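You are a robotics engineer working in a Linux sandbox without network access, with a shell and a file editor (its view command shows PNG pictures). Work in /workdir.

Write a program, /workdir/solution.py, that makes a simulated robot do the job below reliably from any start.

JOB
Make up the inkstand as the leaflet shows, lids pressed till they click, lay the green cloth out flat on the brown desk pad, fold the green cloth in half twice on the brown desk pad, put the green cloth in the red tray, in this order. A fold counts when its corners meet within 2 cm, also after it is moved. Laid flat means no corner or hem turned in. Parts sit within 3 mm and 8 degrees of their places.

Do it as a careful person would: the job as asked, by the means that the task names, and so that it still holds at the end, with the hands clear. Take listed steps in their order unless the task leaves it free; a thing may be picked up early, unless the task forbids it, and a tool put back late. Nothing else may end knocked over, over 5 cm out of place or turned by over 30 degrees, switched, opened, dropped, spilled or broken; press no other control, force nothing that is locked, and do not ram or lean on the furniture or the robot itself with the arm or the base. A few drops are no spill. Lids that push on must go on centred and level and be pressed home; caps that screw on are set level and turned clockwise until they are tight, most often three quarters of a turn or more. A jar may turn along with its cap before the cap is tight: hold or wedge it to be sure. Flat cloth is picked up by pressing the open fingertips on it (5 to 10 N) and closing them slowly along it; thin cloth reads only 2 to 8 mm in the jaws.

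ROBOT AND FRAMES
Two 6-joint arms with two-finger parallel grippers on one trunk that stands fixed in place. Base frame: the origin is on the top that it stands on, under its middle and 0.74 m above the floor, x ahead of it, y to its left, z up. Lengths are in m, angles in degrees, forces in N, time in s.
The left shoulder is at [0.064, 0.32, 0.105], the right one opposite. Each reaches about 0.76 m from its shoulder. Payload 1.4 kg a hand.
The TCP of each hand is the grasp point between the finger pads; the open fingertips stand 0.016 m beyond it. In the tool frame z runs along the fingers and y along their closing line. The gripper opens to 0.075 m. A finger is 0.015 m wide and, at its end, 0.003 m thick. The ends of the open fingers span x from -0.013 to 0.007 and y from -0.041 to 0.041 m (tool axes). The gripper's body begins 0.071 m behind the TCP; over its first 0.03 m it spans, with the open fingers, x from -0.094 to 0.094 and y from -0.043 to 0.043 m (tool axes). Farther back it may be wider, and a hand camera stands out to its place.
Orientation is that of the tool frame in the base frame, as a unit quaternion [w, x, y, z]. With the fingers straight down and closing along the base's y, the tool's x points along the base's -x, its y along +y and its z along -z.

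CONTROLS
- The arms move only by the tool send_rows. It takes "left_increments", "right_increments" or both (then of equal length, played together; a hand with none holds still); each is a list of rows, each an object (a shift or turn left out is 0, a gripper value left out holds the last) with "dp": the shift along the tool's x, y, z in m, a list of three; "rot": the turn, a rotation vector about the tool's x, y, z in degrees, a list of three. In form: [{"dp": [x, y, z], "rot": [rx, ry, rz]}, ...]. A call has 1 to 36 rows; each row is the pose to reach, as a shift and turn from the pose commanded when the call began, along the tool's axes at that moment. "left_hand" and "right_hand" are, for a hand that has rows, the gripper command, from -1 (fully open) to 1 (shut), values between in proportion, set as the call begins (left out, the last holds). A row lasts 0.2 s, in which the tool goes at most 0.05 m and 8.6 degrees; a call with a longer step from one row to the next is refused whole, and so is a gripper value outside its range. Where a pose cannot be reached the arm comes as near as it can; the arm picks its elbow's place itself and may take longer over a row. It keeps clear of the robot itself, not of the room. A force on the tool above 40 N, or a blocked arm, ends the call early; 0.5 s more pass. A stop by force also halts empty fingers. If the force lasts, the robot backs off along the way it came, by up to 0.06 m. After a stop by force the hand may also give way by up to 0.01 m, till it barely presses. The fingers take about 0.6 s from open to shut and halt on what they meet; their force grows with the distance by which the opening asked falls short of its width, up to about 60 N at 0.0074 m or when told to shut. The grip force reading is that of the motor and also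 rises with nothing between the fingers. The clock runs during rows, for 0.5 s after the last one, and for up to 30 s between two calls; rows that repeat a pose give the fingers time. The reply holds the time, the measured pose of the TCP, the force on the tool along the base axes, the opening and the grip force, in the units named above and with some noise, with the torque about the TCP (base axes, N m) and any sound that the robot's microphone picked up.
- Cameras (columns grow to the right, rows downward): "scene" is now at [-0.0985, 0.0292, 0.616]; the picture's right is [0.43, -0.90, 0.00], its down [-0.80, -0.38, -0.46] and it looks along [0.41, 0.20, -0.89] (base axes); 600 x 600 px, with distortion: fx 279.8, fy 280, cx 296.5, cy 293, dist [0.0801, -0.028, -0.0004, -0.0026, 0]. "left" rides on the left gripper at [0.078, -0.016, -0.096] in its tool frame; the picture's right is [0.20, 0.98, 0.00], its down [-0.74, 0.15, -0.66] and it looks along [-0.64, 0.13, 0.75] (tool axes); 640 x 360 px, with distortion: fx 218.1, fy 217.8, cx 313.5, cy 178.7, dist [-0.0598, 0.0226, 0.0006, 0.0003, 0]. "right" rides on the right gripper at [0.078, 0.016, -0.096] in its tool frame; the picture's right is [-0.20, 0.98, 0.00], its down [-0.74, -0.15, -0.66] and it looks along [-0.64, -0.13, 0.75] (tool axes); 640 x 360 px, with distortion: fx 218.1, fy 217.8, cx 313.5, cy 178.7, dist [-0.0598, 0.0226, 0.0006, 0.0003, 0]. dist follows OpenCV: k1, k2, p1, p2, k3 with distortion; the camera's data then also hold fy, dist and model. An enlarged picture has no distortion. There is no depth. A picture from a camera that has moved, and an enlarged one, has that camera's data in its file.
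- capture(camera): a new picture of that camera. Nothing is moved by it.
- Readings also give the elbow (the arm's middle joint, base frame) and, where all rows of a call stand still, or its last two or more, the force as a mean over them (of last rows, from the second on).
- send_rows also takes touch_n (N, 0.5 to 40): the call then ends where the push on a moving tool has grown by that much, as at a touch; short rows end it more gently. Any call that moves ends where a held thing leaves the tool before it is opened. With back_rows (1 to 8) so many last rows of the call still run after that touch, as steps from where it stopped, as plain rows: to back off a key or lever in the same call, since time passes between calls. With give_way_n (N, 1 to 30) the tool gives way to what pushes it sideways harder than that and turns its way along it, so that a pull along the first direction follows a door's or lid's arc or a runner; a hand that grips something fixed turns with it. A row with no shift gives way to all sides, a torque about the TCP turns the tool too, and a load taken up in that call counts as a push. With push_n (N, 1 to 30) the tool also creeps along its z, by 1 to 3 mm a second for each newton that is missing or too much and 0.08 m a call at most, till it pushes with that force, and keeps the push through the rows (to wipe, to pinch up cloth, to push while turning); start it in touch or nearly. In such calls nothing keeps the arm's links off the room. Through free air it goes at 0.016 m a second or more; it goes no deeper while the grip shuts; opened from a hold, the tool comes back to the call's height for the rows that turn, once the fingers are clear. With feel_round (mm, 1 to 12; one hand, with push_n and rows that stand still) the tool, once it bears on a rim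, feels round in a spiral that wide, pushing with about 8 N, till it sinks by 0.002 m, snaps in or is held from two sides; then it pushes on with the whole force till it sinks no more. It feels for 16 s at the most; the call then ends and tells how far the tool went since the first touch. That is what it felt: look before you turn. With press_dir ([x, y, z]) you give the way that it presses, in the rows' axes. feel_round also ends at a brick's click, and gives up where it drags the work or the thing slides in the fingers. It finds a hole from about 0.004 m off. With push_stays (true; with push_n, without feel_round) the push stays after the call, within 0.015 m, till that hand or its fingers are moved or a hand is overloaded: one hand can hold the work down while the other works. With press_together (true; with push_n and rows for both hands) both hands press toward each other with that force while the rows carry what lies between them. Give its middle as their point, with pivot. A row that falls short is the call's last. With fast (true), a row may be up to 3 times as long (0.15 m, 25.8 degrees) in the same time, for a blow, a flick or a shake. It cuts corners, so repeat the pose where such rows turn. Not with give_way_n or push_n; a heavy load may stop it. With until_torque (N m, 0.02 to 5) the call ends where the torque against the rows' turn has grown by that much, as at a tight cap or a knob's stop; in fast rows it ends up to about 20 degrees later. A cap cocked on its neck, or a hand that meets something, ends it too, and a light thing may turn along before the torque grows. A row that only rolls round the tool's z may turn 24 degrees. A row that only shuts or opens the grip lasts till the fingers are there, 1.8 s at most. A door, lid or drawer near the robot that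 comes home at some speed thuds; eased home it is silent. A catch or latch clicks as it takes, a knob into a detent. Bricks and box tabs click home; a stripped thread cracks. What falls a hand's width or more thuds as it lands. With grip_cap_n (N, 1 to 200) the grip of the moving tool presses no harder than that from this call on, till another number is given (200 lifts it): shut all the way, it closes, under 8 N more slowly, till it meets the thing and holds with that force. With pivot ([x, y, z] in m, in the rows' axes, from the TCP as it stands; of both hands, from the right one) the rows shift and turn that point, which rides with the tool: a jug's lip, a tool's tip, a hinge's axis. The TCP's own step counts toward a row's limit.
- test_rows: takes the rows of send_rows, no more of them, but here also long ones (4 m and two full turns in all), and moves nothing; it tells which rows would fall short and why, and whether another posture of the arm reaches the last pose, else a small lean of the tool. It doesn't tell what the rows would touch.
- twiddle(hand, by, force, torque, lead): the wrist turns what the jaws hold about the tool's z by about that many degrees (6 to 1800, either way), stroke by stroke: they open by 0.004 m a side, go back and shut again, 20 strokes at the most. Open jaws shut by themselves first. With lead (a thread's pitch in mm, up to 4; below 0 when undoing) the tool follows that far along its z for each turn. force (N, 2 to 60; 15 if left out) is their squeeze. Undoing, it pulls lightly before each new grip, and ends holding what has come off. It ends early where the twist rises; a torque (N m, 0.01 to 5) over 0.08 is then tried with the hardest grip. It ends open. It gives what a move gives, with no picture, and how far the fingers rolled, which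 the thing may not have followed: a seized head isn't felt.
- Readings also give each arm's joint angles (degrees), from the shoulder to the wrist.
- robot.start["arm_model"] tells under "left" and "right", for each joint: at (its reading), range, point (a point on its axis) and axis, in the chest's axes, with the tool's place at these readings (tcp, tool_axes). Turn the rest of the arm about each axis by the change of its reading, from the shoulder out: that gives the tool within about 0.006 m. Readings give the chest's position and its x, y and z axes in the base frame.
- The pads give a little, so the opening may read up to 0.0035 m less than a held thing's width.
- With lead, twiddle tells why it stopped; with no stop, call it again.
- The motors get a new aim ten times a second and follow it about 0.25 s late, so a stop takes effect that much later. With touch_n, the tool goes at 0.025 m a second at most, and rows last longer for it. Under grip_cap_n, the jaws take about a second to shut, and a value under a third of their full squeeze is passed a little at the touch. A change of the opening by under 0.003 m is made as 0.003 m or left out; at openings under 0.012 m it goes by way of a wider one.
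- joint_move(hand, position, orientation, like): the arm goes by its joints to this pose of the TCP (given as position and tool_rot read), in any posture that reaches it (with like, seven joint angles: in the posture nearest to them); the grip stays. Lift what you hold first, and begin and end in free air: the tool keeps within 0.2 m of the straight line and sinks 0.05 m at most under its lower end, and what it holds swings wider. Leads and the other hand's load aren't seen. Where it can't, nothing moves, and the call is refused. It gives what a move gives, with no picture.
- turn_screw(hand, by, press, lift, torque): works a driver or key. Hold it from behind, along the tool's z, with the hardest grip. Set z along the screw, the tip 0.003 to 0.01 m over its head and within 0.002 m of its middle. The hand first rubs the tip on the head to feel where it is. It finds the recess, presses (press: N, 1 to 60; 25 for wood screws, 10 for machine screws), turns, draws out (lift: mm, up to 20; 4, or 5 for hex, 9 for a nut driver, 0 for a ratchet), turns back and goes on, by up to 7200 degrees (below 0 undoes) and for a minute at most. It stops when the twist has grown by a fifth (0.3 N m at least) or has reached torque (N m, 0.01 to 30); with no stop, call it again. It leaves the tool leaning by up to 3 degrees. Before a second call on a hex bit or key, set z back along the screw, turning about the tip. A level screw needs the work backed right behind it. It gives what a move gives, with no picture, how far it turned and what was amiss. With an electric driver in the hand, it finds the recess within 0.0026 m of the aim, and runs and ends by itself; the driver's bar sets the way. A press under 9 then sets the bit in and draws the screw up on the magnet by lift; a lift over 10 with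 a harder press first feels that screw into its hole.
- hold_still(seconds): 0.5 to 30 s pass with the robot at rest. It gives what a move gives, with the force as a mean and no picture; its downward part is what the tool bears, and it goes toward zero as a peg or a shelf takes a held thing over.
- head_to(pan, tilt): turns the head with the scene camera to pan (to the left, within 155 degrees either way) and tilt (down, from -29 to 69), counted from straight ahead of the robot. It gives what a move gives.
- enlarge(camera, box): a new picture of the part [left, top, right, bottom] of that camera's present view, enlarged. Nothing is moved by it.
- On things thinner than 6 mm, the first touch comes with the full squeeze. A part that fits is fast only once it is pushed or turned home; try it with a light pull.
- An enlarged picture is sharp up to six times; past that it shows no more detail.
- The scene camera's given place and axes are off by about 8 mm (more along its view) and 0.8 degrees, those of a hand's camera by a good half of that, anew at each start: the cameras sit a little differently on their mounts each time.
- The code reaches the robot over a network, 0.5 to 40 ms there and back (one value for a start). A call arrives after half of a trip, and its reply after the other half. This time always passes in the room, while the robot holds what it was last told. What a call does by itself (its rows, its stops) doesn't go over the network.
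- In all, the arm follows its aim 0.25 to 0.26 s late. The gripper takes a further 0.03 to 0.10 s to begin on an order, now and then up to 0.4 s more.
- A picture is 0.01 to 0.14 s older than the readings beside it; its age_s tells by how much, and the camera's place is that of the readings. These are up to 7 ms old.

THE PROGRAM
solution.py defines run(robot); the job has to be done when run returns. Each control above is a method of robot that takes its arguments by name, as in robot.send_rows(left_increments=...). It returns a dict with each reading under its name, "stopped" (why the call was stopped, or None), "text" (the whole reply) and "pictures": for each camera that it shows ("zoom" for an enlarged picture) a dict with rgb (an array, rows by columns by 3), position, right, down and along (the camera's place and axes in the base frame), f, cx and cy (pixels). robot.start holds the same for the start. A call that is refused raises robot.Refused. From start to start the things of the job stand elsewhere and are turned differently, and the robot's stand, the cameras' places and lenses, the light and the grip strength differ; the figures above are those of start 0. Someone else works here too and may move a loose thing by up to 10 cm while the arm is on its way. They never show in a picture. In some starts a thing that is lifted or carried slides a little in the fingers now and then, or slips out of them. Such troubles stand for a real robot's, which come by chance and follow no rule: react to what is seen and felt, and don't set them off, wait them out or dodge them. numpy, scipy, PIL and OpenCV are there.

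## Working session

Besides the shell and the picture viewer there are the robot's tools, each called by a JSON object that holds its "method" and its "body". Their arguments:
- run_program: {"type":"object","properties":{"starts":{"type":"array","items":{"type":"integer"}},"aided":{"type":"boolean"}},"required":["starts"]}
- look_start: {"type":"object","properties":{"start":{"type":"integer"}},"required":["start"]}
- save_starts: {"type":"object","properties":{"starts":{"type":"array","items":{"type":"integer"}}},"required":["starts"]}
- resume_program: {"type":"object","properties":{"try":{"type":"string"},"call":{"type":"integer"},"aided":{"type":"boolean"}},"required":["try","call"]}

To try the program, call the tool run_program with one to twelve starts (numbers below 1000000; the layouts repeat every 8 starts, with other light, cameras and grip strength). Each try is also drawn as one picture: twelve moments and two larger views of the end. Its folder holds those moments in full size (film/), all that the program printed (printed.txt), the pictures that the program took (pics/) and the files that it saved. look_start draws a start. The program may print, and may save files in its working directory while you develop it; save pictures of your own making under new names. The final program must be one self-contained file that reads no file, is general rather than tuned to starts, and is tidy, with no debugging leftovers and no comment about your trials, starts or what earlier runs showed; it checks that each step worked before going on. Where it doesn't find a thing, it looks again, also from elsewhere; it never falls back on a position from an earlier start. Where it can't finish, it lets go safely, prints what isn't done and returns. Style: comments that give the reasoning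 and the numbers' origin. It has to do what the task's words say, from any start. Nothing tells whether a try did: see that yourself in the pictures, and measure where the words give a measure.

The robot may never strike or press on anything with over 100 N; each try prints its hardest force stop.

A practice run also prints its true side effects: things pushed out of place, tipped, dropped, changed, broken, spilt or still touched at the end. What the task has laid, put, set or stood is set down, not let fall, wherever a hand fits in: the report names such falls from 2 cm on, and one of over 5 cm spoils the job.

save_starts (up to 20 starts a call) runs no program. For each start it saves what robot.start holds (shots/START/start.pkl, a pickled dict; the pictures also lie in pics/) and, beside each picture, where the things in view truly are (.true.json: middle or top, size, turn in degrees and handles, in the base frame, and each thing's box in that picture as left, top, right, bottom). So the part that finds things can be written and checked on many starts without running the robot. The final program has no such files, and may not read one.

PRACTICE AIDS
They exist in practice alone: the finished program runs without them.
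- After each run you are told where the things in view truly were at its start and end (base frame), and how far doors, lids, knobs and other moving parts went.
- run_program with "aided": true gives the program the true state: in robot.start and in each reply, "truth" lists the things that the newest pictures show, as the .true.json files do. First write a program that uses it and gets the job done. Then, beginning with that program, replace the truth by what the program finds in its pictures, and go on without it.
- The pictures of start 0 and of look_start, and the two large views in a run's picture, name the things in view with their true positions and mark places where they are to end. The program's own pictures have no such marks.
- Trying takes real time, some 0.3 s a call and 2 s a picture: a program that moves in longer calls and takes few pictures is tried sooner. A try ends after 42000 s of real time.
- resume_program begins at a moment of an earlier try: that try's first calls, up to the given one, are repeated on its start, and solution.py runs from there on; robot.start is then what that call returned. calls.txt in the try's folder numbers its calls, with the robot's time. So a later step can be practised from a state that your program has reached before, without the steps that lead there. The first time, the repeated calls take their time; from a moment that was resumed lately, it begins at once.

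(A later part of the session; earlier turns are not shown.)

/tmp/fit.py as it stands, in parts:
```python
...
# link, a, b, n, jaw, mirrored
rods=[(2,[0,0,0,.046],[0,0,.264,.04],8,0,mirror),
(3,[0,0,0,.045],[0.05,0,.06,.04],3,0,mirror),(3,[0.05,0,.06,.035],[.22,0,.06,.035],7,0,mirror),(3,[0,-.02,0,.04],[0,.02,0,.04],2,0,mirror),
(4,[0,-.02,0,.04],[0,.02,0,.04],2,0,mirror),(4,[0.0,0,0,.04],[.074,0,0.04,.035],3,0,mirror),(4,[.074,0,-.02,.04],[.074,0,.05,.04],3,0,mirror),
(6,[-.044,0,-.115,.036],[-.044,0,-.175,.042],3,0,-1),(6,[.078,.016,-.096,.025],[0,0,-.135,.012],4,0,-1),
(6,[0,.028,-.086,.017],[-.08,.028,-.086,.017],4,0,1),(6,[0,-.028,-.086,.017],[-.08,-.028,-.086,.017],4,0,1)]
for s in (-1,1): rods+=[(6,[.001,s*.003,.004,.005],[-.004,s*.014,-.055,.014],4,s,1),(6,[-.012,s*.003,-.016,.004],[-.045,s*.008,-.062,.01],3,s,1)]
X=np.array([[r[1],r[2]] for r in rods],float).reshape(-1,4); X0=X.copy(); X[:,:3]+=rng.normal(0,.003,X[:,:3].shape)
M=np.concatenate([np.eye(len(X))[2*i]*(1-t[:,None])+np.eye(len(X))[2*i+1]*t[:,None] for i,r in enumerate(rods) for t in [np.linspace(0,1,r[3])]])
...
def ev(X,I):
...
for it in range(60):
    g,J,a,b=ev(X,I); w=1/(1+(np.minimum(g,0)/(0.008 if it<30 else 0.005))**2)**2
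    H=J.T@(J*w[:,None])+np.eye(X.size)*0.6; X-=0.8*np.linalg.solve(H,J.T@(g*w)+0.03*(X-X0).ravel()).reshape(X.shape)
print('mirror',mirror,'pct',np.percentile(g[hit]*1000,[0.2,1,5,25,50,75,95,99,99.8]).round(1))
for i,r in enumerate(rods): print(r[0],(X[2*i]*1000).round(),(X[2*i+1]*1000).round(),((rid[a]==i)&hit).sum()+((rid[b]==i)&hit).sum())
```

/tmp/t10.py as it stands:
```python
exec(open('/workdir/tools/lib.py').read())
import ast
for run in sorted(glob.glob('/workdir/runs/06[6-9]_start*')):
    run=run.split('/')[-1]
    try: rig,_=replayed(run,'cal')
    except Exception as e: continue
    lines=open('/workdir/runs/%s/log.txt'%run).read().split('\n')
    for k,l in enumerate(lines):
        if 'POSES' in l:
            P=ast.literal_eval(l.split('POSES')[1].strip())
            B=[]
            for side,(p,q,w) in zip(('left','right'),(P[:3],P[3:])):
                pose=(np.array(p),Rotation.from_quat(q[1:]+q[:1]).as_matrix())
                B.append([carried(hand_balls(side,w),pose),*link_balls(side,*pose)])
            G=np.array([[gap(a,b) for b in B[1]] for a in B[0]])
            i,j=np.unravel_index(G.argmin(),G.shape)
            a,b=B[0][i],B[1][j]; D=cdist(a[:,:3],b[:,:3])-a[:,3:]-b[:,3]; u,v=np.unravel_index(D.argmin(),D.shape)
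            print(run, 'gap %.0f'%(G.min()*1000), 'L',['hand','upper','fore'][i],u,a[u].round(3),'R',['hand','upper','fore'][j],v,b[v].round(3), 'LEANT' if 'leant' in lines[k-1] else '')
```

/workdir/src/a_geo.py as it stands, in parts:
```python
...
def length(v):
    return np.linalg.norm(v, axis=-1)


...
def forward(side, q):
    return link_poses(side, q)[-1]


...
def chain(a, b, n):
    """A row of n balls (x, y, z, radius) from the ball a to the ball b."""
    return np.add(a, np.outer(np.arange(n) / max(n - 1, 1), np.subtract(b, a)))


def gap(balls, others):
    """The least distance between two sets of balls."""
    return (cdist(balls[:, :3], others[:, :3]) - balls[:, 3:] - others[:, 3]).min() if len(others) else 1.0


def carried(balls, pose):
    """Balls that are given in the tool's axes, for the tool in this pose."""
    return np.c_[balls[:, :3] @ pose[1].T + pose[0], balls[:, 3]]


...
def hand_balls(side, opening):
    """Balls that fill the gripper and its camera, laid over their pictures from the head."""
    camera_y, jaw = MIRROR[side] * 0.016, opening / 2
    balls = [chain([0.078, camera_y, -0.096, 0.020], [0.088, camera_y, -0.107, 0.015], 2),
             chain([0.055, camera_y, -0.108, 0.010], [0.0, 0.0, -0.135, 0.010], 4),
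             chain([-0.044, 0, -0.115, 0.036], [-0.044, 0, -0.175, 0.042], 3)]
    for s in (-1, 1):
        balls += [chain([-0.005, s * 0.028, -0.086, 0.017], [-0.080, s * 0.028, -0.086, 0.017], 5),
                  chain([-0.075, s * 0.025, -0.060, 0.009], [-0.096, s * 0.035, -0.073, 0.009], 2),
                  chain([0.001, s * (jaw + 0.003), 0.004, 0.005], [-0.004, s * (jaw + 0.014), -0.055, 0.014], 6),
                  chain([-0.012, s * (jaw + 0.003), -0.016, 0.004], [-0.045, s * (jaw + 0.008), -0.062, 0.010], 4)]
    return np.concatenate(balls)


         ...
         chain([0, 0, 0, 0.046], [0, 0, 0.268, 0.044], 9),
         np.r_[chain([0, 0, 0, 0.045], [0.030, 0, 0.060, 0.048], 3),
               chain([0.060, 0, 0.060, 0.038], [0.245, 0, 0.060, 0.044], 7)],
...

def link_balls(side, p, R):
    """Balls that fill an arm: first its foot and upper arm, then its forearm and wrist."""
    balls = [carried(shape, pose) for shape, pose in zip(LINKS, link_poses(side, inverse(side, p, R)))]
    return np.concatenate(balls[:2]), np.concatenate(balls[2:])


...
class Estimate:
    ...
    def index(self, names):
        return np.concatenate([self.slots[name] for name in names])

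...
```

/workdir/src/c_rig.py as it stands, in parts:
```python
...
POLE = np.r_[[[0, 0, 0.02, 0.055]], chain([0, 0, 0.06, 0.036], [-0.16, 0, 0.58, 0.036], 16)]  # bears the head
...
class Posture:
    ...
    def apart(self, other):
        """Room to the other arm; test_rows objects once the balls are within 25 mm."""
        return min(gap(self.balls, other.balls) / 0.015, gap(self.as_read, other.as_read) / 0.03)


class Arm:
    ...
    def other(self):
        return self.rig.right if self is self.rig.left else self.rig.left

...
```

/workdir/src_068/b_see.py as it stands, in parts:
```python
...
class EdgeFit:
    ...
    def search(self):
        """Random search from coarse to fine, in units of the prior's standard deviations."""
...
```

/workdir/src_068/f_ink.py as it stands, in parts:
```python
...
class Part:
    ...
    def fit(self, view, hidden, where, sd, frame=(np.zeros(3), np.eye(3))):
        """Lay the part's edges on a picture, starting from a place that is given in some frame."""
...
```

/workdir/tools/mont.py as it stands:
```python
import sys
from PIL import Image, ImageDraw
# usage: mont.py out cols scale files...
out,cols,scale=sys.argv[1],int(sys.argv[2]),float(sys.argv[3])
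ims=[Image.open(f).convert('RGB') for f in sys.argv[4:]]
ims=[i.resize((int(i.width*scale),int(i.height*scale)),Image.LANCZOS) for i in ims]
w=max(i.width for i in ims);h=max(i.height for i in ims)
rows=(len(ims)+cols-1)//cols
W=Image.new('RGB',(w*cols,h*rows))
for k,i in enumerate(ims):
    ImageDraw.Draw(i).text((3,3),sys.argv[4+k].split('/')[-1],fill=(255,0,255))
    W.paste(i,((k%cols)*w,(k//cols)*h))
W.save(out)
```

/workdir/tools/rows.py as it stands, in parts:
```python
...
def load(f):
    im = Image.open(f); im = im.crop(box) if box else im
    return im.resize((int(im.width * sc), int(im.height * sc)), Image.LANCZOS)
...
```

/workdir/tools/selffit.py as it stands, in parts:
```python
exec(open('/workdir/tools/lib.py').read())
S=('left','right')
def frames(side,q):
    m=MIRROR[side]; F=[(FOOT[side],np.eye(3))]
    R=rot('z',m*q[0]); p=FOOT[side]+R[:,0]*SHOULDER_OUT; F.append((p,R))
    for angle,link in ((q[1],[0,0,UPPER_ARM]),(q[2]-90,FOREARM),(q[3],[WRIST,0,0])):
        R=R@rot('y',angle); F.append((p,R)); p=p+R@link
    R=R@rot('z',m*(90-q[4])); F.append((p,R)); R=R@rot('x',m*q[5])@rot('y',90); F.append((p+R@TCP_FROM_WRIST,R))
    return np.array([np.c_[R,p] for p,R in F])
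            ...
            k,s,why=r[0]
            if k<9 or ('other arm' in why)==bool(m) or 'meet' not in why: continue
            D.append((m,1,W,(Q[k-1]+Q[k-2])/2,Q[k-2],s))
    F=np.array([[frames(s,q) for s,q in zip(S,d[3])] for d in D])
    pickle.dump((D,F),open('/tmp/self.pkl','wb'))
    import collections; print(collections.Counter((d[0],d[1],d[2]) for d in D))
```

{"method": "run_program", "body": {"starts": [0,1], "aided": true}}

```text
start 0: the program ran to its end; ended at 8 s after 1800 calls; force stops 0; side effects: none; picture: runs/072_start0/film.png
truly, at the start (base frame, m): inkstand base middle [0.11, 0.538, 0.015], turned 94.0 degrees; inkwell middle [0.278, 0.631, 0.027], turned 97.0 degrees; pen socket middle [0.375, 0.525, 0.022], turned 92.0 degrees; desk pen middle [0.355, 0.474, 0.066], turned 92.0 degrees; inkwell middle [0.35, 0.634, 0.027], turned 88.0 degrees; pen socket middle [0.259, 0.522, 0.022], turned 92.0 degrees; desk pen middle [0.283, 0.471, 0.066], turned 92.0 degrees; sand shaker middle [0.317, 0.524, 0.028], turned 92.0 degrees; inkwell lid middle [0.351, 0.574, 0.015], turned 92.0 degrees; inkwell lid middle [0.279, 0.571, 0.015], turned 92.0 degrees; green cloth middle [0.185, 0.217, 0.025], its own corners [[0.276, 0.157, 0.006], [0.256, 0.236, 0.001], [0.128, 0.3, 0.001], [0.152, 0.144, 0.001]], 18% lying open; brown desk pad top [0.2, 0.215, 0.0], turned 90.0 degrees; red tray inside top [0.235, -0.137, 0.005], turned 90.0 degrees; inkstand leaflet middle [-0.139, 0.569, 0.133], turned 78.0 degrees; red tray middle [0.235, -0.137, 0.011], turned 90.0 degrees; inkstand parts tray middle [0.316, 0.558, 0.019], turned 92.0 degrees
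truly, at the end (base frame, m): inkstand base middle [0.11, 0.538, 0.015], turned 94.0 degrees; inkwell middle [0.278, 0.631, 0.027], turned 97.0 degrees; pen socket middle [0.375, 0.525, 0.022], turned 92.0 degrees; desk pen middle [0.355, 0.474, 0.066], turned 92.0 degrees; inkwell middle [0.35, 0.634, 0.027], turned 88.0 degrees; pen socket middle [0.259, 0.522, 0.022], turned 92.0 degrees; desk pen middle [0.283, 0.471, 0.066], turned 92.0 degrees; sand shaker middle [0.317, 0.524, 0.028], turned 92.0 degrees; inkwell lid middle [0.351, 0.574, 0.015], turned 92.0 degrees; inkwell lid middle [0.279, 0.571, 0.015], turned 92.0 degrees; green cloth middle [0.185, 0.217, 0.025], its own corners [[0.276, 0.157, 0.006], [0.256, 0.236, 0.001], [0.128, 0.3, 0.001], [0.152, 0.144, 0.001]], 18% lying open; brown desk pad top [0.2, 0.215, 0.0], turned 90.0 degrees; red tray inside top [0.235, -0.137, 0.005], turned 90.0 degrees; inkstand leaflet middle [-0.139, 0.569, 0.133], turned 78.0 degrees; red tray middle [0.235, -0.137, 0.011], turned 90.0 degrees; inkstand parts tray middle [0.316, 0.558, 0.019], turned 92.0 degrees

start 1: the program ran to its end; ended at 28 s after 1801 calls; force stops 0; side effects: none; picture: runs/072_start1/film.png
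truly, at the start (base frame, m): inkstand base middle [0.113, 0.559, 0.015], turned 86.0 degrees; inkwell middle [0.294, 0.633, 0.027], turned 88.0 degrees; pen socket middle [0.374, 0.513, 0.022], turned 83.0 degrees; desk pen middle [0.346, 0.465, 0.066], turned 83.0 degrees; inkwell middle [0.366, 0.624, 0.027], turned 79.0 degrees; pen socket middle [0.26, 0.527, 0.022], turned 83.0 degrees; desk pen middle [0.273, 0.477, 0.066], turned 82.0 degrees; sand shaker middle [0.317, 0.52, 0.028], turned 83.0 degrees; inkwell lid middle [0.358, 0.564, 0.015], turned 83.0 degrees; inkwell lid middle [0.287, 0.573, 0.015], turned 83.0 degrees; green cloth middle [0.185, 0.217, 0.025], its own corners [[0.276, 0.157, 0.006], [0.256, 0.236, 0.001], [0.128, 0.3, 0.001], [0.152, 0.144, 0.001]], 18% lying open; brown desk pad top [0.2, 0.215, 0.0], turned 90.0 degrees; red tray inside top [0.264, -0.156, 0.005], turned 95.0 degrees; red tray middle [0.264, -0.156, 0.011], turned 95.0 degrees; inkstand parts tray middle [0.321, 0.554, 0.019], turned 83.0 degrees; inkstand leaflet middle [-0.153, 0.447, 0.133], turned 82.0 degrees
truly, at the end (base frame, m): inkstand base middle [0.113, 0.559, 0.015], turned 86.0 degrees; inkwell middle [0.294, 0.633, 0.027], turned 88.0 degrees; pen socket middle [0.374, 0.513, 0.022], turned 83.0 degrees; desk pen middle [0.346, 0.465, 0.066], turned 83.0 degrees; inkwell middle [0.366, 0.624, 0.027], turned 79.0 degrees; pen socket middle [0.26, 0.527, 0.022], turned 83.0 degrees; desk pen middle [0.273, 0.477, 0.066], turned 82.0 degrees; sand shaker middle [0.317, 0.52, 0.028], turned 83.0 degrees; inkwell lid middle [0.358, 0.564, 0.015], turned 83.0 degrees; inkwell lid middle [0.287, 0.573, 0.015], turned 83.0 degrees; green cloth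 middle [0.185, 0.217, 0.025], its own corners [[0.276, 0.157, 0.006], [0.256, 0.236, 0.001], [0.128, 0.3, 0.001], [0.152, 0.144, 0.001]], 18% lying open; brown desk pad top [0.2, 0.215, 0.0], turned 90.0 degrees; red tray inside top [0.264, -0.156, 0.005], turned 95.0 degrees; red tray middle [0.264, -0.156, 0.011], turned 95.0 degrees; inkstand parts tray middle [0.321, 0.554, 0.019], turned 83.0 degrees; inkstand leaflet middle [-0.153, 0.447, 0.133], turned 82.0 degrees
```

```bash
cd /workdir && cat > /tmp/an2.py <<'E'
exec(open('/workdir/tools/lib.py').read())
import collections
S=('left','right')
def parts(s,q,W):
    p=forward(s,q); return [carried(hand_balls(s,W),p),*link_balls(s,*p)]
R=collections.defaultdict(list); none=collections.Counter()
for f in sorted(glob.glob('/workdir/runs/072_*/probe.pkl')):
    W=0.0 if 'start1' in f else 0.075
    for m,Q,t in pickle.load(open(f,'rb')):
        r=sorted((int(k),s,why,float(d)) for s,k,why,d in re.findall(r'(left|right) hand would fall short: [^(]*\(row (\d+): ([^;]*); short by ([\d.]+)',t))
        if not r: none[m]+=1; continue
        k,s,why,d=r[0]; i=S.index(s)
        if 'meet' not in why: none[why[:20]]+=1; continue
        if k<8: none['early',why]+=1; continue
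        step=length(forward(s,Q[k-1][i])[0]-forward(s,Q[k-2][i])[0]); sh=np.clip(1-d/step,0,1)
        q=Q[k-2].copy() if i==0 else Q[k-1].copy(); q[i]=Q[k-2][i]+sh*(Q[k-1][i]-Q[k-2][i])
        if 'other arm' in why:
            A,B=(np.concatenate(parts(u,v,W)) for u,v in zip(S,q))
        else:
            P=parts(s,q[i],W); A,B=P[0],np.r_[P[1],POLE]
            if gap(P[2],POLE)<gap(A,B): A,B=np.concatenate(P),POLE
        D=cdist(A[:,:3],B[:,:3])-A[:,3:]-B[:,3]; a,b=np.unravel_index(D.argmin(),D.shape)
        R[why[-10:],s].append((D.min()*1000,a,b,sh))
print(none, len(hand_balls('left',0.)))
for k,v in R.items():
    v=np.array(v); print(k,len(v),np.percentile(v[:,0],[0,1,5,25,50,75,95,99,100]).round(1)); print(v[np.argsort(-v[:,0])[:8]].round(1).tolist())
E
python3 /tmp/an2.py
```

```text
Counter({0: 779, 1: 1}) 43
(' other arm', 'left') 1780 [-29.  -23.6 -18.9 -11.   -4.3   2.5  13.1  23.   42.4]
[[42.4, 64.0, 76.0, 0.1], [32.4, 63.0, 76.0, 0.5], [31.1, 75.0, 32.0, 0.6], [31.0, 72.0, 66.0, 0.5], [30.2, 63.0, 76.0, 0.0], [29.0, 63.0, 76.0, 0.3], [28.9, 25.0, 76.0, 0.0], [27.9, 15.0, 76.0, 0.1]]
(' other arm', 'right') 589 [-33.  -24.9 -19.2 -10.7  -4.3   1.6  13.9  24.9  38.9]
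[[38.9, 64.0, 76.0, 0.3], [30.1, 76.0, 32.0, 0.3], [29.0, 63.0, 76.0, 0.7], [26.9, 76.0, 66.0, 0.6], [25.7, 72.0, 15.0, 0.3], [25.4, 72.0, 42.0, 0.0], [24.8, 15.0, 76.0, 0.4], [24.4, 59.0, 14.0, 0.2]]
("bot's body", 'left') 220 [-24.9 -18.4 -17.2  -9.2  -4.    0.1   6.3  11.2  18. ]
[[18.0, 15.0, 20.0, 0.8], [11.9, 76.0, 4.0, 0.0], [11.5, 25.0, 19.0, 0.5], [10.0, 33.0, 0.0, 0.0], [9.7, 16.0, 0.0, 0.7], [8.8, 38.0, 10.0, 0.4], [8.1, 33.0, 6.0, 0.0], [7.3, 38.0, 10.0, 0.7]]
("bot's body", 'right') 231 [-20.7 -18.9 -15.1  -8.7  -3.    1.3  70.9 114.6 132. ]
[[132.0, 64.0, 7.0, 0.6], [131.0, 63.0, 6.0, 0.3], [114.9, 63.0, 7.0, 0.4], [114.1, 62.0, 6.0, 0.3], [108.7, 68.0, 6.0, 0.6], [106.7, 67.0, 7.0, 0.0], [101.8, 62.0, 5.0, 0.5], [101.5, 63.0, 7.0, 0.2]]
```

```bash
cd /workdir && cat > /tmp/an3.py <<'E'
import sys; sys.argv+=['x']
exec(open('/workdir/tools/selffit.py').read())
def parts(s,q,W):
    p=forward(s,q); return [carried(hand_balls(s,W),p),*link_balls(s,*p)]
E=[]; G=[]
for f in sorted(glob.glob('/workdir/runs/072_*/probe.pkl')):
    W=0.0 if 'start1' in f else 0.075
    for m,Q,t in pickle.load(open(f,'rb')):
        r=sorted((int(k),s,why,float(d)) for s,k,why,d in re.findall(r'(left|right) hand would fall short: [^(]*\(row (\d+): ([^;]*); short by ([\d.]+)',t))
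        if not r: continue
        k,s,why,d=r[0]; i=S.index(s)
        step=length(forward(s,Q[k-1][i])[0]-forward(s,Q[k-2][i])[0]); sh=np.clip(1-d/step,0,1)
        own=Q[k-2][i]+sh*(Q[k-1][i]-Q[k-2][i])
        if 'other' not in why:
            P=parts(s,own,W)
            if min(gap(P[0],np.r_[P[1],POLE]),gap(P[2],POLE))>0.02: print(s,own.round(),'elbow',P[1][-1].round(3),'tcp',forward(s,own)[0].round(3))
            continue
        g=[]
        for o in (0,sh,1):
            q=Q[k-2]+o*(Q[k-1]-Q[k-2]); q[i]=own
            g.append(gap(*(np.concatenate(parts(u,v,W)) for u,v in zip(S,q))))
        G.append([i,*g]); E.append((0,1,W,q))
G=np.array(G)
for i in (0,1):
    for c in (1,2,3): print(i,c,np.percentile(G[G[:,0]==i,c]*1000,[0,1,5,25,50,75,95,99,100]).round(1))
pickle.dump((E,np.array([[frames(s,q) for s,q in zip(S,d[3])] for d in E])),open('/tmp/self.pkl','wb'))
E
python3 /tmp/an3.py
```

```text
right [ 87.  44.  70.  55. 129.  46.] elbow [ 0.072 -0.094  0.298  0.044] tcp [0.166 0.158 0.025]
right [ 83.  35.  92.  19. 113.  15.] elbow [ 0.081 -0.129  0.325  0.044] tcp [0.173 0.191 0.011]
right [ 80.  46.  67.  50.  95. -62.] elbow [ 0.097 -0.091  0.291  0.044] tcp [0.203 0.194 0.02 ]
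right [ 90.  40.  97.  15. 146. -22.] elbow [ 0.059 -0.107  0.31   0.044] tcp [0.203 0.14  0.014]
right [ 79.  35.  89.  25.  88. -39.] elbow [ 0.093 -0.128  0.323  0.044] tcp [0.177 0.189 0.007]
right [ 80.  36.  81.  35.  85. -32.] elbow [ 0.09  -0.123  0.32   0.044] tcp [0.154 0.193 0.026]
right [73. 39. 89.  8. 94. 55.] elbow [ 0.114 -0.118  0.312  0.044] tcp [0.199 0.251 0.013]
right [ 85.  44.  70.  57. 123. -19.] elbow [ 0.078 -0.095  0.298  0.044] tcp [0.201 0.135 0.043]
right [ 76.  46.  66.  45. 115.  62.] elbow [ 0.111 -0.092  0.29   0.044] tcp [0.219 0.209 0.018]
right [ 87.  33.  98.  24. 110. -58.] elbow [ 0.07  -0.136  0.331  0.044] tcp [0.179 0.151 0.004]
right [ 75.  50.  63.  37. 100.  49.] elbow [ 0.118 -0.083  0.278  0.044] tcp [0.203 0.247 0.008]
right [81. 53. 52. 65. 94. 99.] elbow [ 0.098 -0.07   0.268  0.044] tcp [0.115 0.231 0.024]
right [ 82.  31. 104.  -4.  81. -48.] elbow [ 0.082 -0.145  0.336  0.044] tcp [0.143 0.228 0.02 ]
right [ 80.  46.  70.  41.  91. -61.] elbow [ 0.096 -0.09   0.291  0.044] tcp [0.189 0.216 0.005]
right [ 77.  53.  57.  35. 113.  35.] elbow [ 0.113 -0.071  0.265  0.044] tcp [0.233 0.263 0.02 ]
right [ 71.  47.  90.  -7. 100.  76.] elbow [ 0.129 -0.097  0.289  0.044] tcp [ 0.242  0.276 -0.017]
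0 1 [-29.  -23.6 -18.9 -11.   -4.3   2.5  13.1  23.   42.4]
0 2 [-30.3 -23.2 -19.1 -11.4  -4.6   1.9  11.8  22.4  42. ]
0 3 [-39.5 -26.2 -21.3 -12.4  -5.9   0.6  10.3  19.9  38.9]
1 1 [-26.  -22.4 -18.9 -10.1  -3.8   2.   14.4  27.   43.1]
1 2 [-30.9 -22.5 -18.5 -10.1  -4.1   1.6  14.2  25.6  41.7]
1 3 [-33.  -24.9 -19.2 -10.7  -4.3   1.6  13.9  24.9  38.9]
```

```bash
cd /workdir && sed -i 's/w=1\/(1+(np.minimum(g,0)\/(0.008 if it<30 else 0.005))\*\*2)\*\*2/w=np.where(g>0,2,1)\/(1+(np.minimum(g,0)\/0.012)**2)/' /tmp/fit.py; OMP_NUM_THREADS=1 python3 /tmp/fit.py 1 0 > /tmp/a.txt & OMP_NUM_THREADS=1 python3 /tmp/fit.py -1 0; wait; cat /tmp/a.txt
```

```text
mirror -1.0 pct [-20.7 -17.5 -11.4  -4.9  -1.7   1.3   5.8   9.2  14.2]
2 [  6.  10. -12.  33.] [  0. -13. 263.  43.] 99
3 [22.  6.  3. 35.] [29. 39. 52. 44.] 52
3 [63.  5. 69. 29.] [204. -11.  60.  47.] 225
3 [  0. -20.  -0.  40.] [ 4. 33. 13. 39.] 22
4 [-10.  -9. -18.  43.] [-2.  6.  1. 46.] 487
4 [-14.  20.  38.   6.] [83.  5. 74. 27.] 1131
4 [ 38.  45. -20.  -6.] [63. -5. 64. 38.] 1131
6 [ -47.    1. -152.   30.] [ -38.   17. -188.   14.] 215
6 [  98.   22. -110.   11.] [  -7.   16. -126.   -2.] 251
6 [ 12.  49. -86.  -3.] [-98.  36. -72.  11.] 312
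6 [  1. -46. -80.   1.] [-93. -36. -76.   8.] 245
6 [ 6. -5. 13.  5.] [-10. -32. -70.   5.] 104
6 [-14. -11.   9.   2.] [-84. -24. -56.  10.] 298
6 [-5. -4. 20.  5.] [  3.  32. -54.   3.] 56
6 [-28.   5.  -3.   1.] [-66.  37. -59.   6.] 110
mirror 1.0 pct [-21.6 -17.8 -11.5  -5.2  -1.8   1.4   5.7  10.2  14. ]
2 [  1. -11. -12.  37.] [ 10.  13. 266.  34.] 98
3 [-5. -9. 10. 56.] [ 29. -38.  58.  49.] 62
3 [45. 21. 87. 50.] [206.  -9.  49.  30.] 221
3 [ 26. -48.  29.  31.] [ 3. 24. -1. 45.] 16
4 [ -1. -11.   2.  41.] [ 2.  7. -0. 46.] 496
4 [-32. -11.  -7.  27.] [80.  0. 70. 32.] 1298
4 [ 36. -15. -15.  23.] [57.  0. 69. 33.] 986
6 [ -32.   -3. -130.   17.] [ -46.    0. -159.   33.] 202
6 [  90.   19. -109.   14.] [ -55.   16. -120.   -9.] 250
6 [ 16.  48. -88.  -6.] [-97.  36. -72.  11.] 288
6 [  0. -46. -80.   1.] [-93. -35. -75.   9.] 279
6 [10. -9. 21.  3.] [-11. -32. -66.   4.] 87
6 [-12.  -9.   9.   2.] [-85. -24. -56.   9.] 272
6 [-8. -3. 19.  5.] [ -3.  33. -57.   3.] 69
6 [-36.   6.  -7.   3.] [-70.  36. -68.   5.] 114
```

```bash
cd /workdir && python3 - <<'E'
s=open('/tmp/fit.py').read()
a=s.index('rods=[(2'); b=s.index('X=np.array([[r[1]')
s=s[:a]+'''rods=[(2,[0,0,0,.046],[0,0,.268,.044],9,0,mirror),
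(3,[0,0,0,.045],[0.03,0,.06,.048],3,0,mirror),(3,[0.06,0,.06,.038],[.245,0,.06,.044],7,0,mirror),
(4,[0,-.01,0,.042],[0,.01,0,.042],2,0,mirror),(4,[0.07,-.015,0.075,.03],[.07,0.015,0.075,.03],2,0,mirror),(4,[.074,0,0,.03],[.08,0,.06,.03],3,0,mirror),
(6,[-.044,0,-.115,.036],[-.044,0,-.175,.042],3,0,-1),(6,[.078,.016,-.096,.02],[.09,.016,-.108,.016],2,0,-1),(6,[.055,.016,-.108,.01],[0,0,-.135,.01],4,0,-1)]
for s in (-1,1): rods+=[(6,[-.005,s*.028,-.086,.017],[-.08,s*.028,-.086,.017],5,0,1),(6,[-.083,s*.025,-.057,.009],[-.096,s*.035,-.073,.01],2,0,1),(6,[.001,s*.003,.004,.005],[-.004,s*.014,-.055,.014],6,s,1),(6,[-.012,s*.003,-.016,.004],[-.045,s*.008,-.062,.01],4,s,1)]
rods+=[(0,[0,-.075,-.075,.043],[0,.075,-.075,.043],7,0,1),(0,[0,0,-.085,.06],[0,0,-.025,.064],3,0,1)]
free=np.zeros((2*len(rods),4)); free[1:6]=[1,0,1,1]; free[6:12]=1; free[12:14]=[1,0,1,1]
if len(sys.argv)>3: free[:,1]=0
'''+s[b:]
s=s.replace('np.where(g>0,2,1)','np.where(g>0,12,1)').replace("g,J,a,b=ev(X,I);","g,J,a,b=ev(X,I); J=J*free.ravel();").replace('enumerate(rods): print','enumerate(rods[:7]): print')
s+='''
for n in np.argsort(-g)[:8]: print(round(g[n]*1000),rid[a[n]],rid[b[n]],end=' | ')
'''
open('/tmp/fit2.py','w').write(s)
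E
export OMP_NUM_THREADS=1; python3 /tmp/fit2.py 1 0 > /tmp/a.txt & python3 /tmp/fit2.py -1 0; wait; cat /tmp/a.txt;  python3 /tmp/fit2.py -1 0 sym
```

```text
mirror -1.0 pct [-30.2 -27.8 -23.4 -15.3 -10.   -4.5   2.7  10.4  15. ]
2 [ 0. -0.  0. 46.] [-19.  -0. 237.  44.] 97
3 [ 5.  0. 23. 63.] [ 5. -0. 60. 84.] 83
3 [103.  -0.  50.  24.] [181.  -0.  86.  46.] 146
4 [-4. -0. -2. 56.] [ 0. 10.  0. 42.] 725
4 [ 63. -16.  63.  38.] [60. 21. 81. 24.] 1385
4 [ 91.  32. -26.  -1.] [103.  16. 103.   9.] 690
6 [ -44.   -0. -148.   25.] [ -40.   -0. -175.   28.] 92
20 4 10 | 18 3 16 | 18 0 12 | 16 12 4 | 15 3 13 | 15 3 10 | 15 10 4 | 15 10 3 | mirror 1.0 pct [-32.9 -27.5 -23.  -15.5 -10.3  -4.4   3.3  10.   13.5]
2 [ 0. -0.  0. 46.] [-31.  -0. 251.  46.] 87
3 [-0.  0.  3. 44.] [-2. -0. 61. 95.] 96
3 [ 63.  -0. 109.  45.] [252.  -0.  57.  48.] 452
4 [ -5. -70.   8.   4.] [-7. 20. 16. 36.] 289
4 [ 60. -10.  70.  34.] [70. 26. 90. 17.] 1471
4 [106. -30. -11.  -4.] [99. -7. 91. 17.] 603
6 [ -81.   -0. -109.    2.] [ -40.   -0. -184.   33.] 151
18 10 4 | 17 2 13 | 16 12 5 | 14 5 16 | 14 10 3 | 13 5 14 | 13 10 4 | 13 10 4 | mirror -1.0 pct [-30.6 -27.6 -23.  -15.8 -10.7  -4.9   2.7  10.7  16.5]
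2 [ 0. -0.  0. 46.] [-26.  -0. 251.  48.] 89
3 [-1.  0. 36. 74.] [ 7. -0. 78. 86.] 89
3 [77. -0. 42. 15.] [191.  -0.  78.  46.] 136
4 [-27. -10. -32.  48.] [-9. 10.  4. 49.] 649
4 [ 65. -15.  63.  38.] [65. 15. 79. 30.] 1652
4 [71. -0. -2. 33.] [97.  0. 88. 16.] 579
6 [ -97.   -0. -116.   -7.] [ -42.   -0. -164.   24.] 8
19 12 5 | 19 5 14 | 18 0 12 | 18 4 4 | 17 10 4 | 16 4 10 | 16 3 16 | 16 3 10 | 
```

```bash
cd /workdir && python3 - <<'E'
s=open('src/a_geo.py').read()
a=s.index("         np.r_[chain([0, 0, 0, 0.045]"); b=s.index("\n\n\ndef link_balls")
s=s[:a]+'''         np.r_[chain([0, 0, 0, 0.058], [0.020, 0, 0.050, 0.062], 2),
               chain([0.060, 0, 0.060, 0.040], [0.200, 0, 0.070, 0.044], 6)],
         np.r_[chain([0, 0, 0, 0.050], [0.070, 0, 0, 0.033], 3),
               chain([0.065, -0.015, 0.070, 0.035], [0.065, 0.015, 0.070, 0.035], 2),
               chain([0.075, 0, 0.035, 0.034], [0.095, 0, 0.088, 0.018], 2)]]'''+s[b:]
s=s.replace("chain([-0.075, s * 0.025, -0.060, 0.009], [-0.096, s * 0.035, -0.073, 0.009], 2)","chain([-0.083, s * 0.025, -0.057, 0.009], [-0.096, s * 0.035, -0.073, 0.010], 2)")
open('src/a_geo.py','w').write(s)
s=open('src/c_rig.py').read()
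s=s.replace('''        """Room to the other arm; test_rows objects once the balls are within 25 mm."""
        return min(gap(self.balls, other.balls) / 0.015, gap(self.as_read, other.as_read) / 0.03)''','''        """Room to the other arm; the balls may fall short of its true shape by 10 mm."""
        return min(gap(self.balls, other.balls) / 0.018, gap(self.as_read, other.as_read) / 0.022)''')
open('src/c_rig.py','w').write(s)
E
python3 /tmp/an2.py | cut -c1-150; python3 /tmp/t10.py | cut -c1-30
```

```text
Counter({0: 779, 1: 1}) 43
(' other arm', 'left') 1780 [-34.2 -28.4 -24.9 -16.7 -10.3  -4.9   6.5  14.9  23.6]
[[23.6, 73.0, 32.0, 0.6], [22.6, 15.0, 70.0, 0.2], [22.0, 16.0, 32.0, 0.8], [21.6, 63.0, 74.0, 0.1], [21.6, 73.0, 16.0, 0.4], [21.3, 66.0, 70.0, 0.6],
(' other arm', 'right') 589 [-33.  -28.9 -24.6 -17.5 -11.5  -6.2   6.2  17.6  21.8]
[[21.8, 63.0, 76.0, 0.3], [21.4, 70.0, 42.0, 0.0], [20.7, 15.0, 74.0, 0.4], [20.7, 70.0, 15.0, 0.3], [19.0, 68.0, 30.0, 0.2], [17.6, 76.0, 32.0, 0.3],
("bot's body", 'left') 220 [-25.8 -24.4 -17.4  -9.2  -4.    0.1   6.    9.9  17. ]
[[17.0, 15.0, 20.0, 0.8], [11.5, 25.0, 19.0, 0.5], [10.0, 33.0, 0.0, 0.0], [9.7, 16.0, 0.0, 0.7], [8.8, 38.0, 10.0, 0.4], [8.1, 33.0, 6.0, 0.0], [7.3,
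("bot's body", 'right') 231 [-25.2 -22.7 -16.   -9.1  -3.    1.2  67.4 103.3 119.1]
[[119.1, 63.0, 6.0, 0.3], [118.2, 63.0, 7.0, 0.6], [103.8, 63.0, 8.0, 0.6], [102.3, 62.0, 6.0, 0.4], [101.1, 62.0, 6.0, 0.3], [99.7, 63.0, 8.0, 0.0], 
069_start10 gap -6 L hand 1 [0
069_start10 gap -6 L hand 1 [0
069_start10 gap -6 L hand 1 [0
069_start11 gap 4 L hand 3 [0.
069_start11 gap 2 L fore 0 [0.
069_start11 gap 0 L fore 0 [0.
069_start11 gap -0 L fore 0 [0
069_start12 gap -3 L hand 1 [0
069_start13 gap -4 L fore 9 [0
069_start15 gap 4 L hand 1 [0.
069_start15 gap -3 L hand 1 [0
069_start15 gap 2 L fore 0 [0.
069_start15 gap -0 L fore 0 [0
069_start15 gap -1 L fore 0 [0
069_start8 gap -7 L hand 8 [0.
```

```bash
cd /workdir && for s in 8 9 11 14; do echo "== $s"; grep -E "ends|scoop|TROUBLE|laid" runs/069_start$s/log.txt | cut -c1-150 | sed 's/CLOTH laid.*\]\]/laid/'; done; ls runs/069_start8 runs/069_start9 runs/069_start14 | grep jpg | tr '\n' ' '
```

```text
== 8
[63 81s] TROUBLE the hands are in each other's way
[109 163s] ends [0.2461 0.0136 0.4286 0.2471]
[122 191s] ends [0.4165 0.0567 0.4246 0.327 ]
[135 213s] ends None
[135 213s] TROUBLE the cloth shows no straight edge
[156 244s] ends [0.3764 0.0398 0.3495 0.3438]
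[169 267s] ends [0.4205 0.0525 0.4101 0.3456]
[182 290s] ends None
[182 290s] TROUBLE the cloth shows no straight edge
[203 320s] ends [0.3827 0.0467 0.3516 0.3517]
[216 344s] ends [0.4188 0.05   0.4033 0.351 ]
[229 367s] ends [0.449  0.0514 0.451  0.3489]
[239 383s] scoop [0.0015, 0.0014]
[248 407s] laid 0.82 0.005 {}
== 9
[138 211s] ends [0.3443 0.0461 0.4024 0.2853]
[151 237s] ends [0.4205 0.0888 0.4093 0.3193]
[164 261s] ends [0.4597 0.0943 0.4412 0.3216]
[174 277s] scoop [0.0018, 0.0]
[174 277s] TROUBLE a hand does not hold the cloth
[237 383s] ends [0.3592 0.0554 0.368  0.3186]
[250 409s] ends [0.4559 0.0784 0.445  0.3316]
[260 426s] scoop [0.0015, 0.0018]
[269 450s] laid 0.76 0.017 {}
[321 543s] ends [0.4201 0.0813 0.3923 0.3487]
[334 566s] ends [0.4207 0.0788 0.4061 0.3403]
[347 589s] ends [0.456  0.0724 0.4501 0.3348]
[357 605s] scoop [0.0, 0.0018]
[357 605s] TROUBLE a hand does not hold the cloth
== 11
[59 78s] TROUBLE the hands are in each other's way
[76 107s] TROUBLE a hand does not hold the cloth
[202 324s] ends [0.4532 0.099  0.3905 0.3566]
[215 348s] ends [0.4389 0.0803 0.4147 0.3427]
[228 370s] ends [0.4385 0.0798 0.4159 0.342 ]
[241 392s] ends [0.4377 0.0789 0.4152 0.3424]
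[254 414s] ends [0.4376 0.078  0.4172 0.3406]
[267 436s] ends [0.4356 0.0778 0.4161 0.3415]
[280 458s] ends [0.4369 0.0774 0.4174 0.3412]
[289 475s] TROUBLE the cloth does not slide
[337 549s] ends [0.4244 0.0798 0.4186 0.34  ]
[350 574s] ends [0.4669 0.0804 0.4546 0.335 ]
[360 591s] scoop [0.0018, 0.0014]
[369 616s] laid 0.68 0.017 {}
[378 636s] TROUBLE a pose was out of reach
[408 685s] TROUBLE a pose was out of reach
== 14
[220 359s] ends [0.4298 0.0803 0.4216 0.3538]
[233 382s] ends [0.4488 0.0749 0.4702 0.3279]
[243 400s] scoop [0.0017, 0.0]
[243 400s] TROUBLE a hand does not hold the cloth
[303 505s] ends [0.4207 0.0885 0.4153 0.3382]
[316 530s] ends [0.4522 0.0839 0.4568 0.331 ]
[326 547s] scoop [0.0015, 0.0]
[326 547s] TROUBLE a hand does not hold the cloth
d001_pad.jpg d002_learn.jpg d003_learn.jpg d004_learn.jpg d005_learn.jpg d006_learn.jpg d007_learn.jpg d008_learn.jpg d009_learn.jpg d010_learn.jpg d011_learn.jpg d012_learn.jpg d013_learn.jpg d014_p.jpg d015_q.jpg d016_taut.jpg d017_p.jpg d018_q.jpg d019_taut.jpg d020_p.jpg d021_q.jpg d022_taut.jpg d023_p.jpg d024_q.jpg d025_taut.jpg d026_p.jpg d027_p.jpg d028_p.jpg d029_scoop.jpg d030_scoop.jpg d031_p.jpg d032_p.jpg d033_q.jpg d034_taut.jpg d035_p.jpg d036_p.jpg d037_p.jpg d038_scoop.jpg d039_scoop.jpg d040_p.jpg d041_p.jpg d001_pad.jpg d002_learn.jpg d003_learn.jpg d004_learn.jpg d005_learn.jpg d006_learn.jpg d007_learn.jpg d008_learn.jpg d009_learn.jpg d010_learn.jpg d011_learn.jpg d012_learn.jpg d013_learn.jpg d014_p.jpg d015_q.jpg d016_p.jpg d017_q.jpg d018_taut.jpg d019_p.jpg d020_p.jpg d021_p.jpg d022_p.jpg d023_p.jpg d024_p.jpg d025_p.jpg d026_p.jpg d027_p.jpg d028_p.jpg d029_p.jpg d030_p.jpg d031_p.jpg d032_p.jpg d033_scoop.jpg d034_scoop.jpg d035_hang.jpg d001_pad.jpg d002_learn.jpg d003_learn.jpg d004_learn.jpg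 d005_learn.jpg d006_learn.jpg d007_learn.jpg d008_learn.jpg d009_learn.jpg d010_learn.jpg d011_learn.jpg d012_learn.jpg d013_learn.jpg d014_p.jpg d015_q.jpg d016_taut.jpg d017_p.jpg d018_q.jpg d019_taut.jpg d020_p.jpg d021_p.jpg d022_p.jpg d023_p.jpg d024_scoop.jpg d025_scoop.jpg d026_p.jpg d027_p.jpg d028_q.jpg d029_taut.jpg d030_p.jpg d031_p.jpg d032_p.jpg d033_scoop.jpg d034_scoop.jpg d035_hang.jpg d036_p.jpg d037_q.jpg d038_taut.jpg d039_p.jpg d040_p.jpg d041_p.jpg d042_p.jpg d043_scoop.jpg d044_scoop.jpg d045_p.jpg d046_p.jpg 
```

```bash
cd /workdir/runs && python3 ../tools/mont.py ../pics/m.png 6 0.55 069_start8/d019* 069_start8/d020* 069_start8/d021* 069_start8/d022* 069_start8/d024* 069_start8/d026* 069_start9/d021* 069_start9/d022* 069_start9/d023* 069_start9/d025* 069_start9/d042* 069_start9/d043* 069_start14/d027* 069_start14/d028* 069_start14/d030* 069_start14/d036* 069_start14/d037* 069_start14/d039* 069_start11/d02[7-9]* 069_start11/d03[0-1]*
```

```text
(no output)
```

View /workdir/pics/m.png

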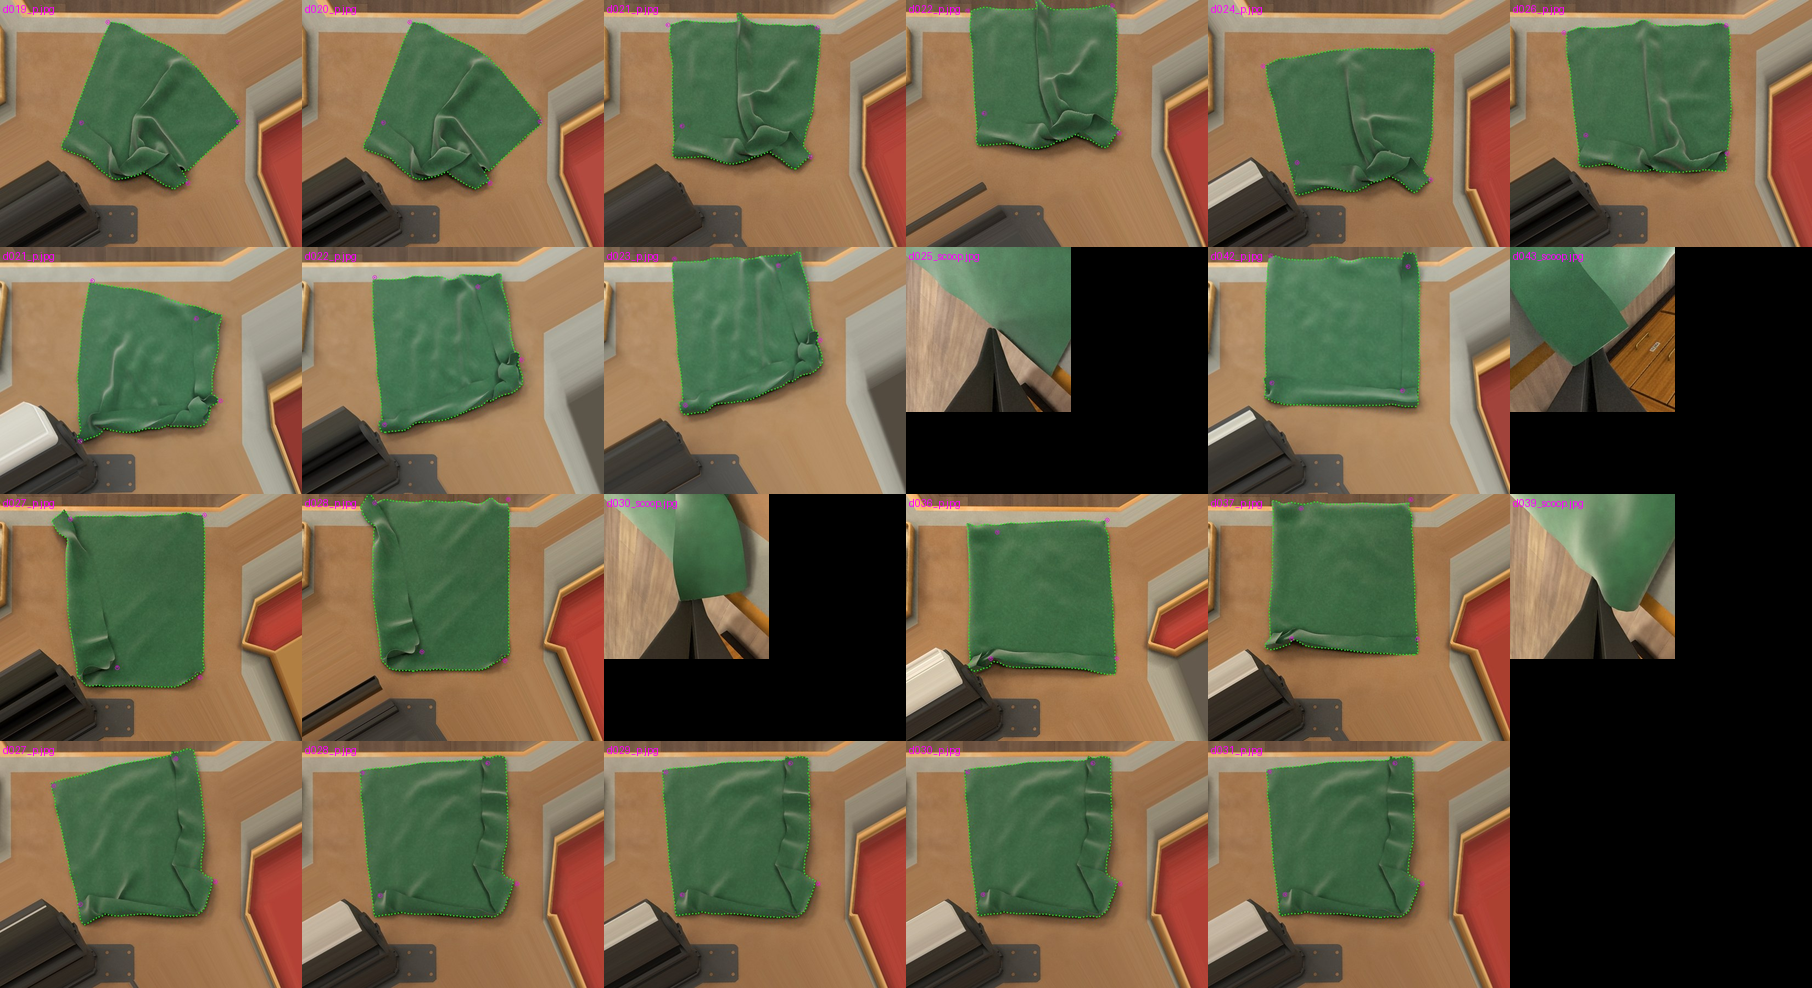

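```bash
cd /workdir && cat > tools/ends.py <<'E'
import glob,re,ast,sys,numpy as np
for f in sorted(sum((glob.glob('/workdir/runs/%s_*/log.txt'%r) for r in sys.argv[1:]),[])):
    C=None; last=None
    for l in open(f):
        if ' pad [' in l: brink=float(l.split(']')[2].split()[0])
        m=re.search(r'CLOTH.*?(\[\[.*?\]\])',l)
        if m: C=np.array(ast.literal_eval(m.group(1)))
        m=re.search(r'ends \[(.*?)\]',l)
        if m:
            e=np.array(m.group(1).split(),float).reshape(2,2); last=''
            for p in e:
                near=C[np.linalg.norm(C[:,:2]-p,axis=1)<0.06]
                last+=' | seen %3.0f true %s'%((p[0]-brink)*1000,' '.join('(%.0f,%.0f,%.0f)'%tuple((c-[brink,p[1],0])*1000) for c in near))
        if '] scoop' in l: print(f.split('/')[-2],'%.3f'%brink,l.strip()[:40],last)
E
python3 tools/ends.py 067 068 069
```

```text
067_start2 0.449 [160 250s] scoop [0.0016, 0.0016]  | seen  19 true (9,-7,10) | seen  10 true (11,-4,0)
067_start2 0.449 [208 342s] scoop [0.0017, 0.0017]  | seen  18 true (12,-5,8) | seen   8 true (12,-1,-4)
068_start0 0.448 [262 436s] scoop [0.0018, 0.0016]  | seen  13 true (19,1,-4) | seen  11 true (11,8,-3)
068_start2 0.449 [240 392s] scoop [0.0016, 0.0014]  | seen  11 true (12,-5,-1) | seen   5 true (7,-2,-1)
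068_start2 0.449 [305 513s] scoop [0.0016, 0.0014]  | seen  11 true (11,-5,1) | seen   5 true (8,-3,0)
068_start2 0.449 [357 617s] scoop [0.0022, 0.002]  | seen  14 true  | seen  14 true (11,-4,4) (1,-6,6)
068_start2 0.449 [397 687s] scoop [0.0017, 0.002]  | seen   5 true  | seen  12 true (6,-7,9) (-3,-11,8) (9,-15,-3) (11,-17,1)
068_start3 0.457 [150 241s] scoop [0.0017, 0.0016]  | seen   4 true (9,1,-11) | seen   2 true (6,3,-9)
068_start3 0.457 [204 342s] scoop [0.0014, 0.0014]  | seen   3 true (7,1,-12) | seen   4 true (2,3,-5)
068_start3 0.457 [270 463s] scoop [0.0017, 0.0014]  | seen   3 true (7,0,-12) | seen   4 true (3,3,-6)
068_start3 0.457 [322 566s] scoop [0.0023, 0.0018]  | seen  10 true  | seen   7 true (1,4,-3) (-0,5,-3)
068_start3 0.457 [362 636s] scoop [0.0028, 0.003]  | seen   8 true  | seen   5 true (-0,2,-1) (-0,-10,-3) (7,-7,-4) (2,1,-3)
068_start4 0.448 [178 275s] scoop [0.0017, 0.0014]  | seen   3 true (11,-6,-10) | seen   9 true (13,-4,0)
069_start11 0.451 [360 591s] scoop [0.0018, 0.0014]  | seen  16 true (4,35,-1) | seen   3 true (1,-4,1)
069_start12 0.445 [201 326s] scoop [0.0021, 0.0018]  | seen   9 true (7,25,4) | seen   8 true (10,-1,3)
069_start13 0.445 [241 398s] scoop [0.0014, 0.0016]  | seen  12 true (12,21,4) | seen   1 true (6,4,-2)
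069_start13 0.445 [306 524s] scoop [0.0018, 0.0014]  | seen   8 true (17,2,-3) | seen   1 true (6,5,-1)
069_start13 0.445 [371 649s] scoop [0.0017, 0.0016]  | seen   6 true (12,2,1) | seen   3 true (8,6,-2)
069_start13 0.445 [437 777s] scoop [0.0016, 0.0018]  | seen   9 true (14,1,0) | seen   3 true (9,5,-2)
069_start14 0.448 [243 400s] scoop [0.0017, 0.0]  | seen   0 true (12,-1,-7) | seen  22 true (5,-11,21)
069_start14 0.448 [326 547s] scoop [0.0015, 0.0]  | seen   4 true (11,-4,-4) | seen   8 true (-5,-51,0)
069_start15 0.445 [157 258s] scoop [0.0022, 0.0016]  | seen  14 true (12,39,-3) | seen   3 true (9,-1,-2)
069_start15 0.445 [238 415s] scoop [0.0022, 0.0016]  | seen  12 true (14,33,6) | seen   8 true (6,-5,7)
069_start8 0.447 [239 383s] scoop [0.0015, 0.0014]  | seen   2 true (12,6,-6) | seen   4 true (4,7,0)
069_start9 0.444 [174 277s] scoop [0.0018, 0.0]  | seen  16 true (-8,38,4) | seen  -3 true (4,-1,-1)
069_start9 0.444 [260 426s] scoop [0.0015, 0.0018]  | seen  12 true (5,21,1) | seen   1 true (11,-3,-3)
069_start9 0.444 [357 605s] scoop [0.0, 0.0018]  | seen  12 true (-10,14,33) | seen   6 true (9,1,-1)
```

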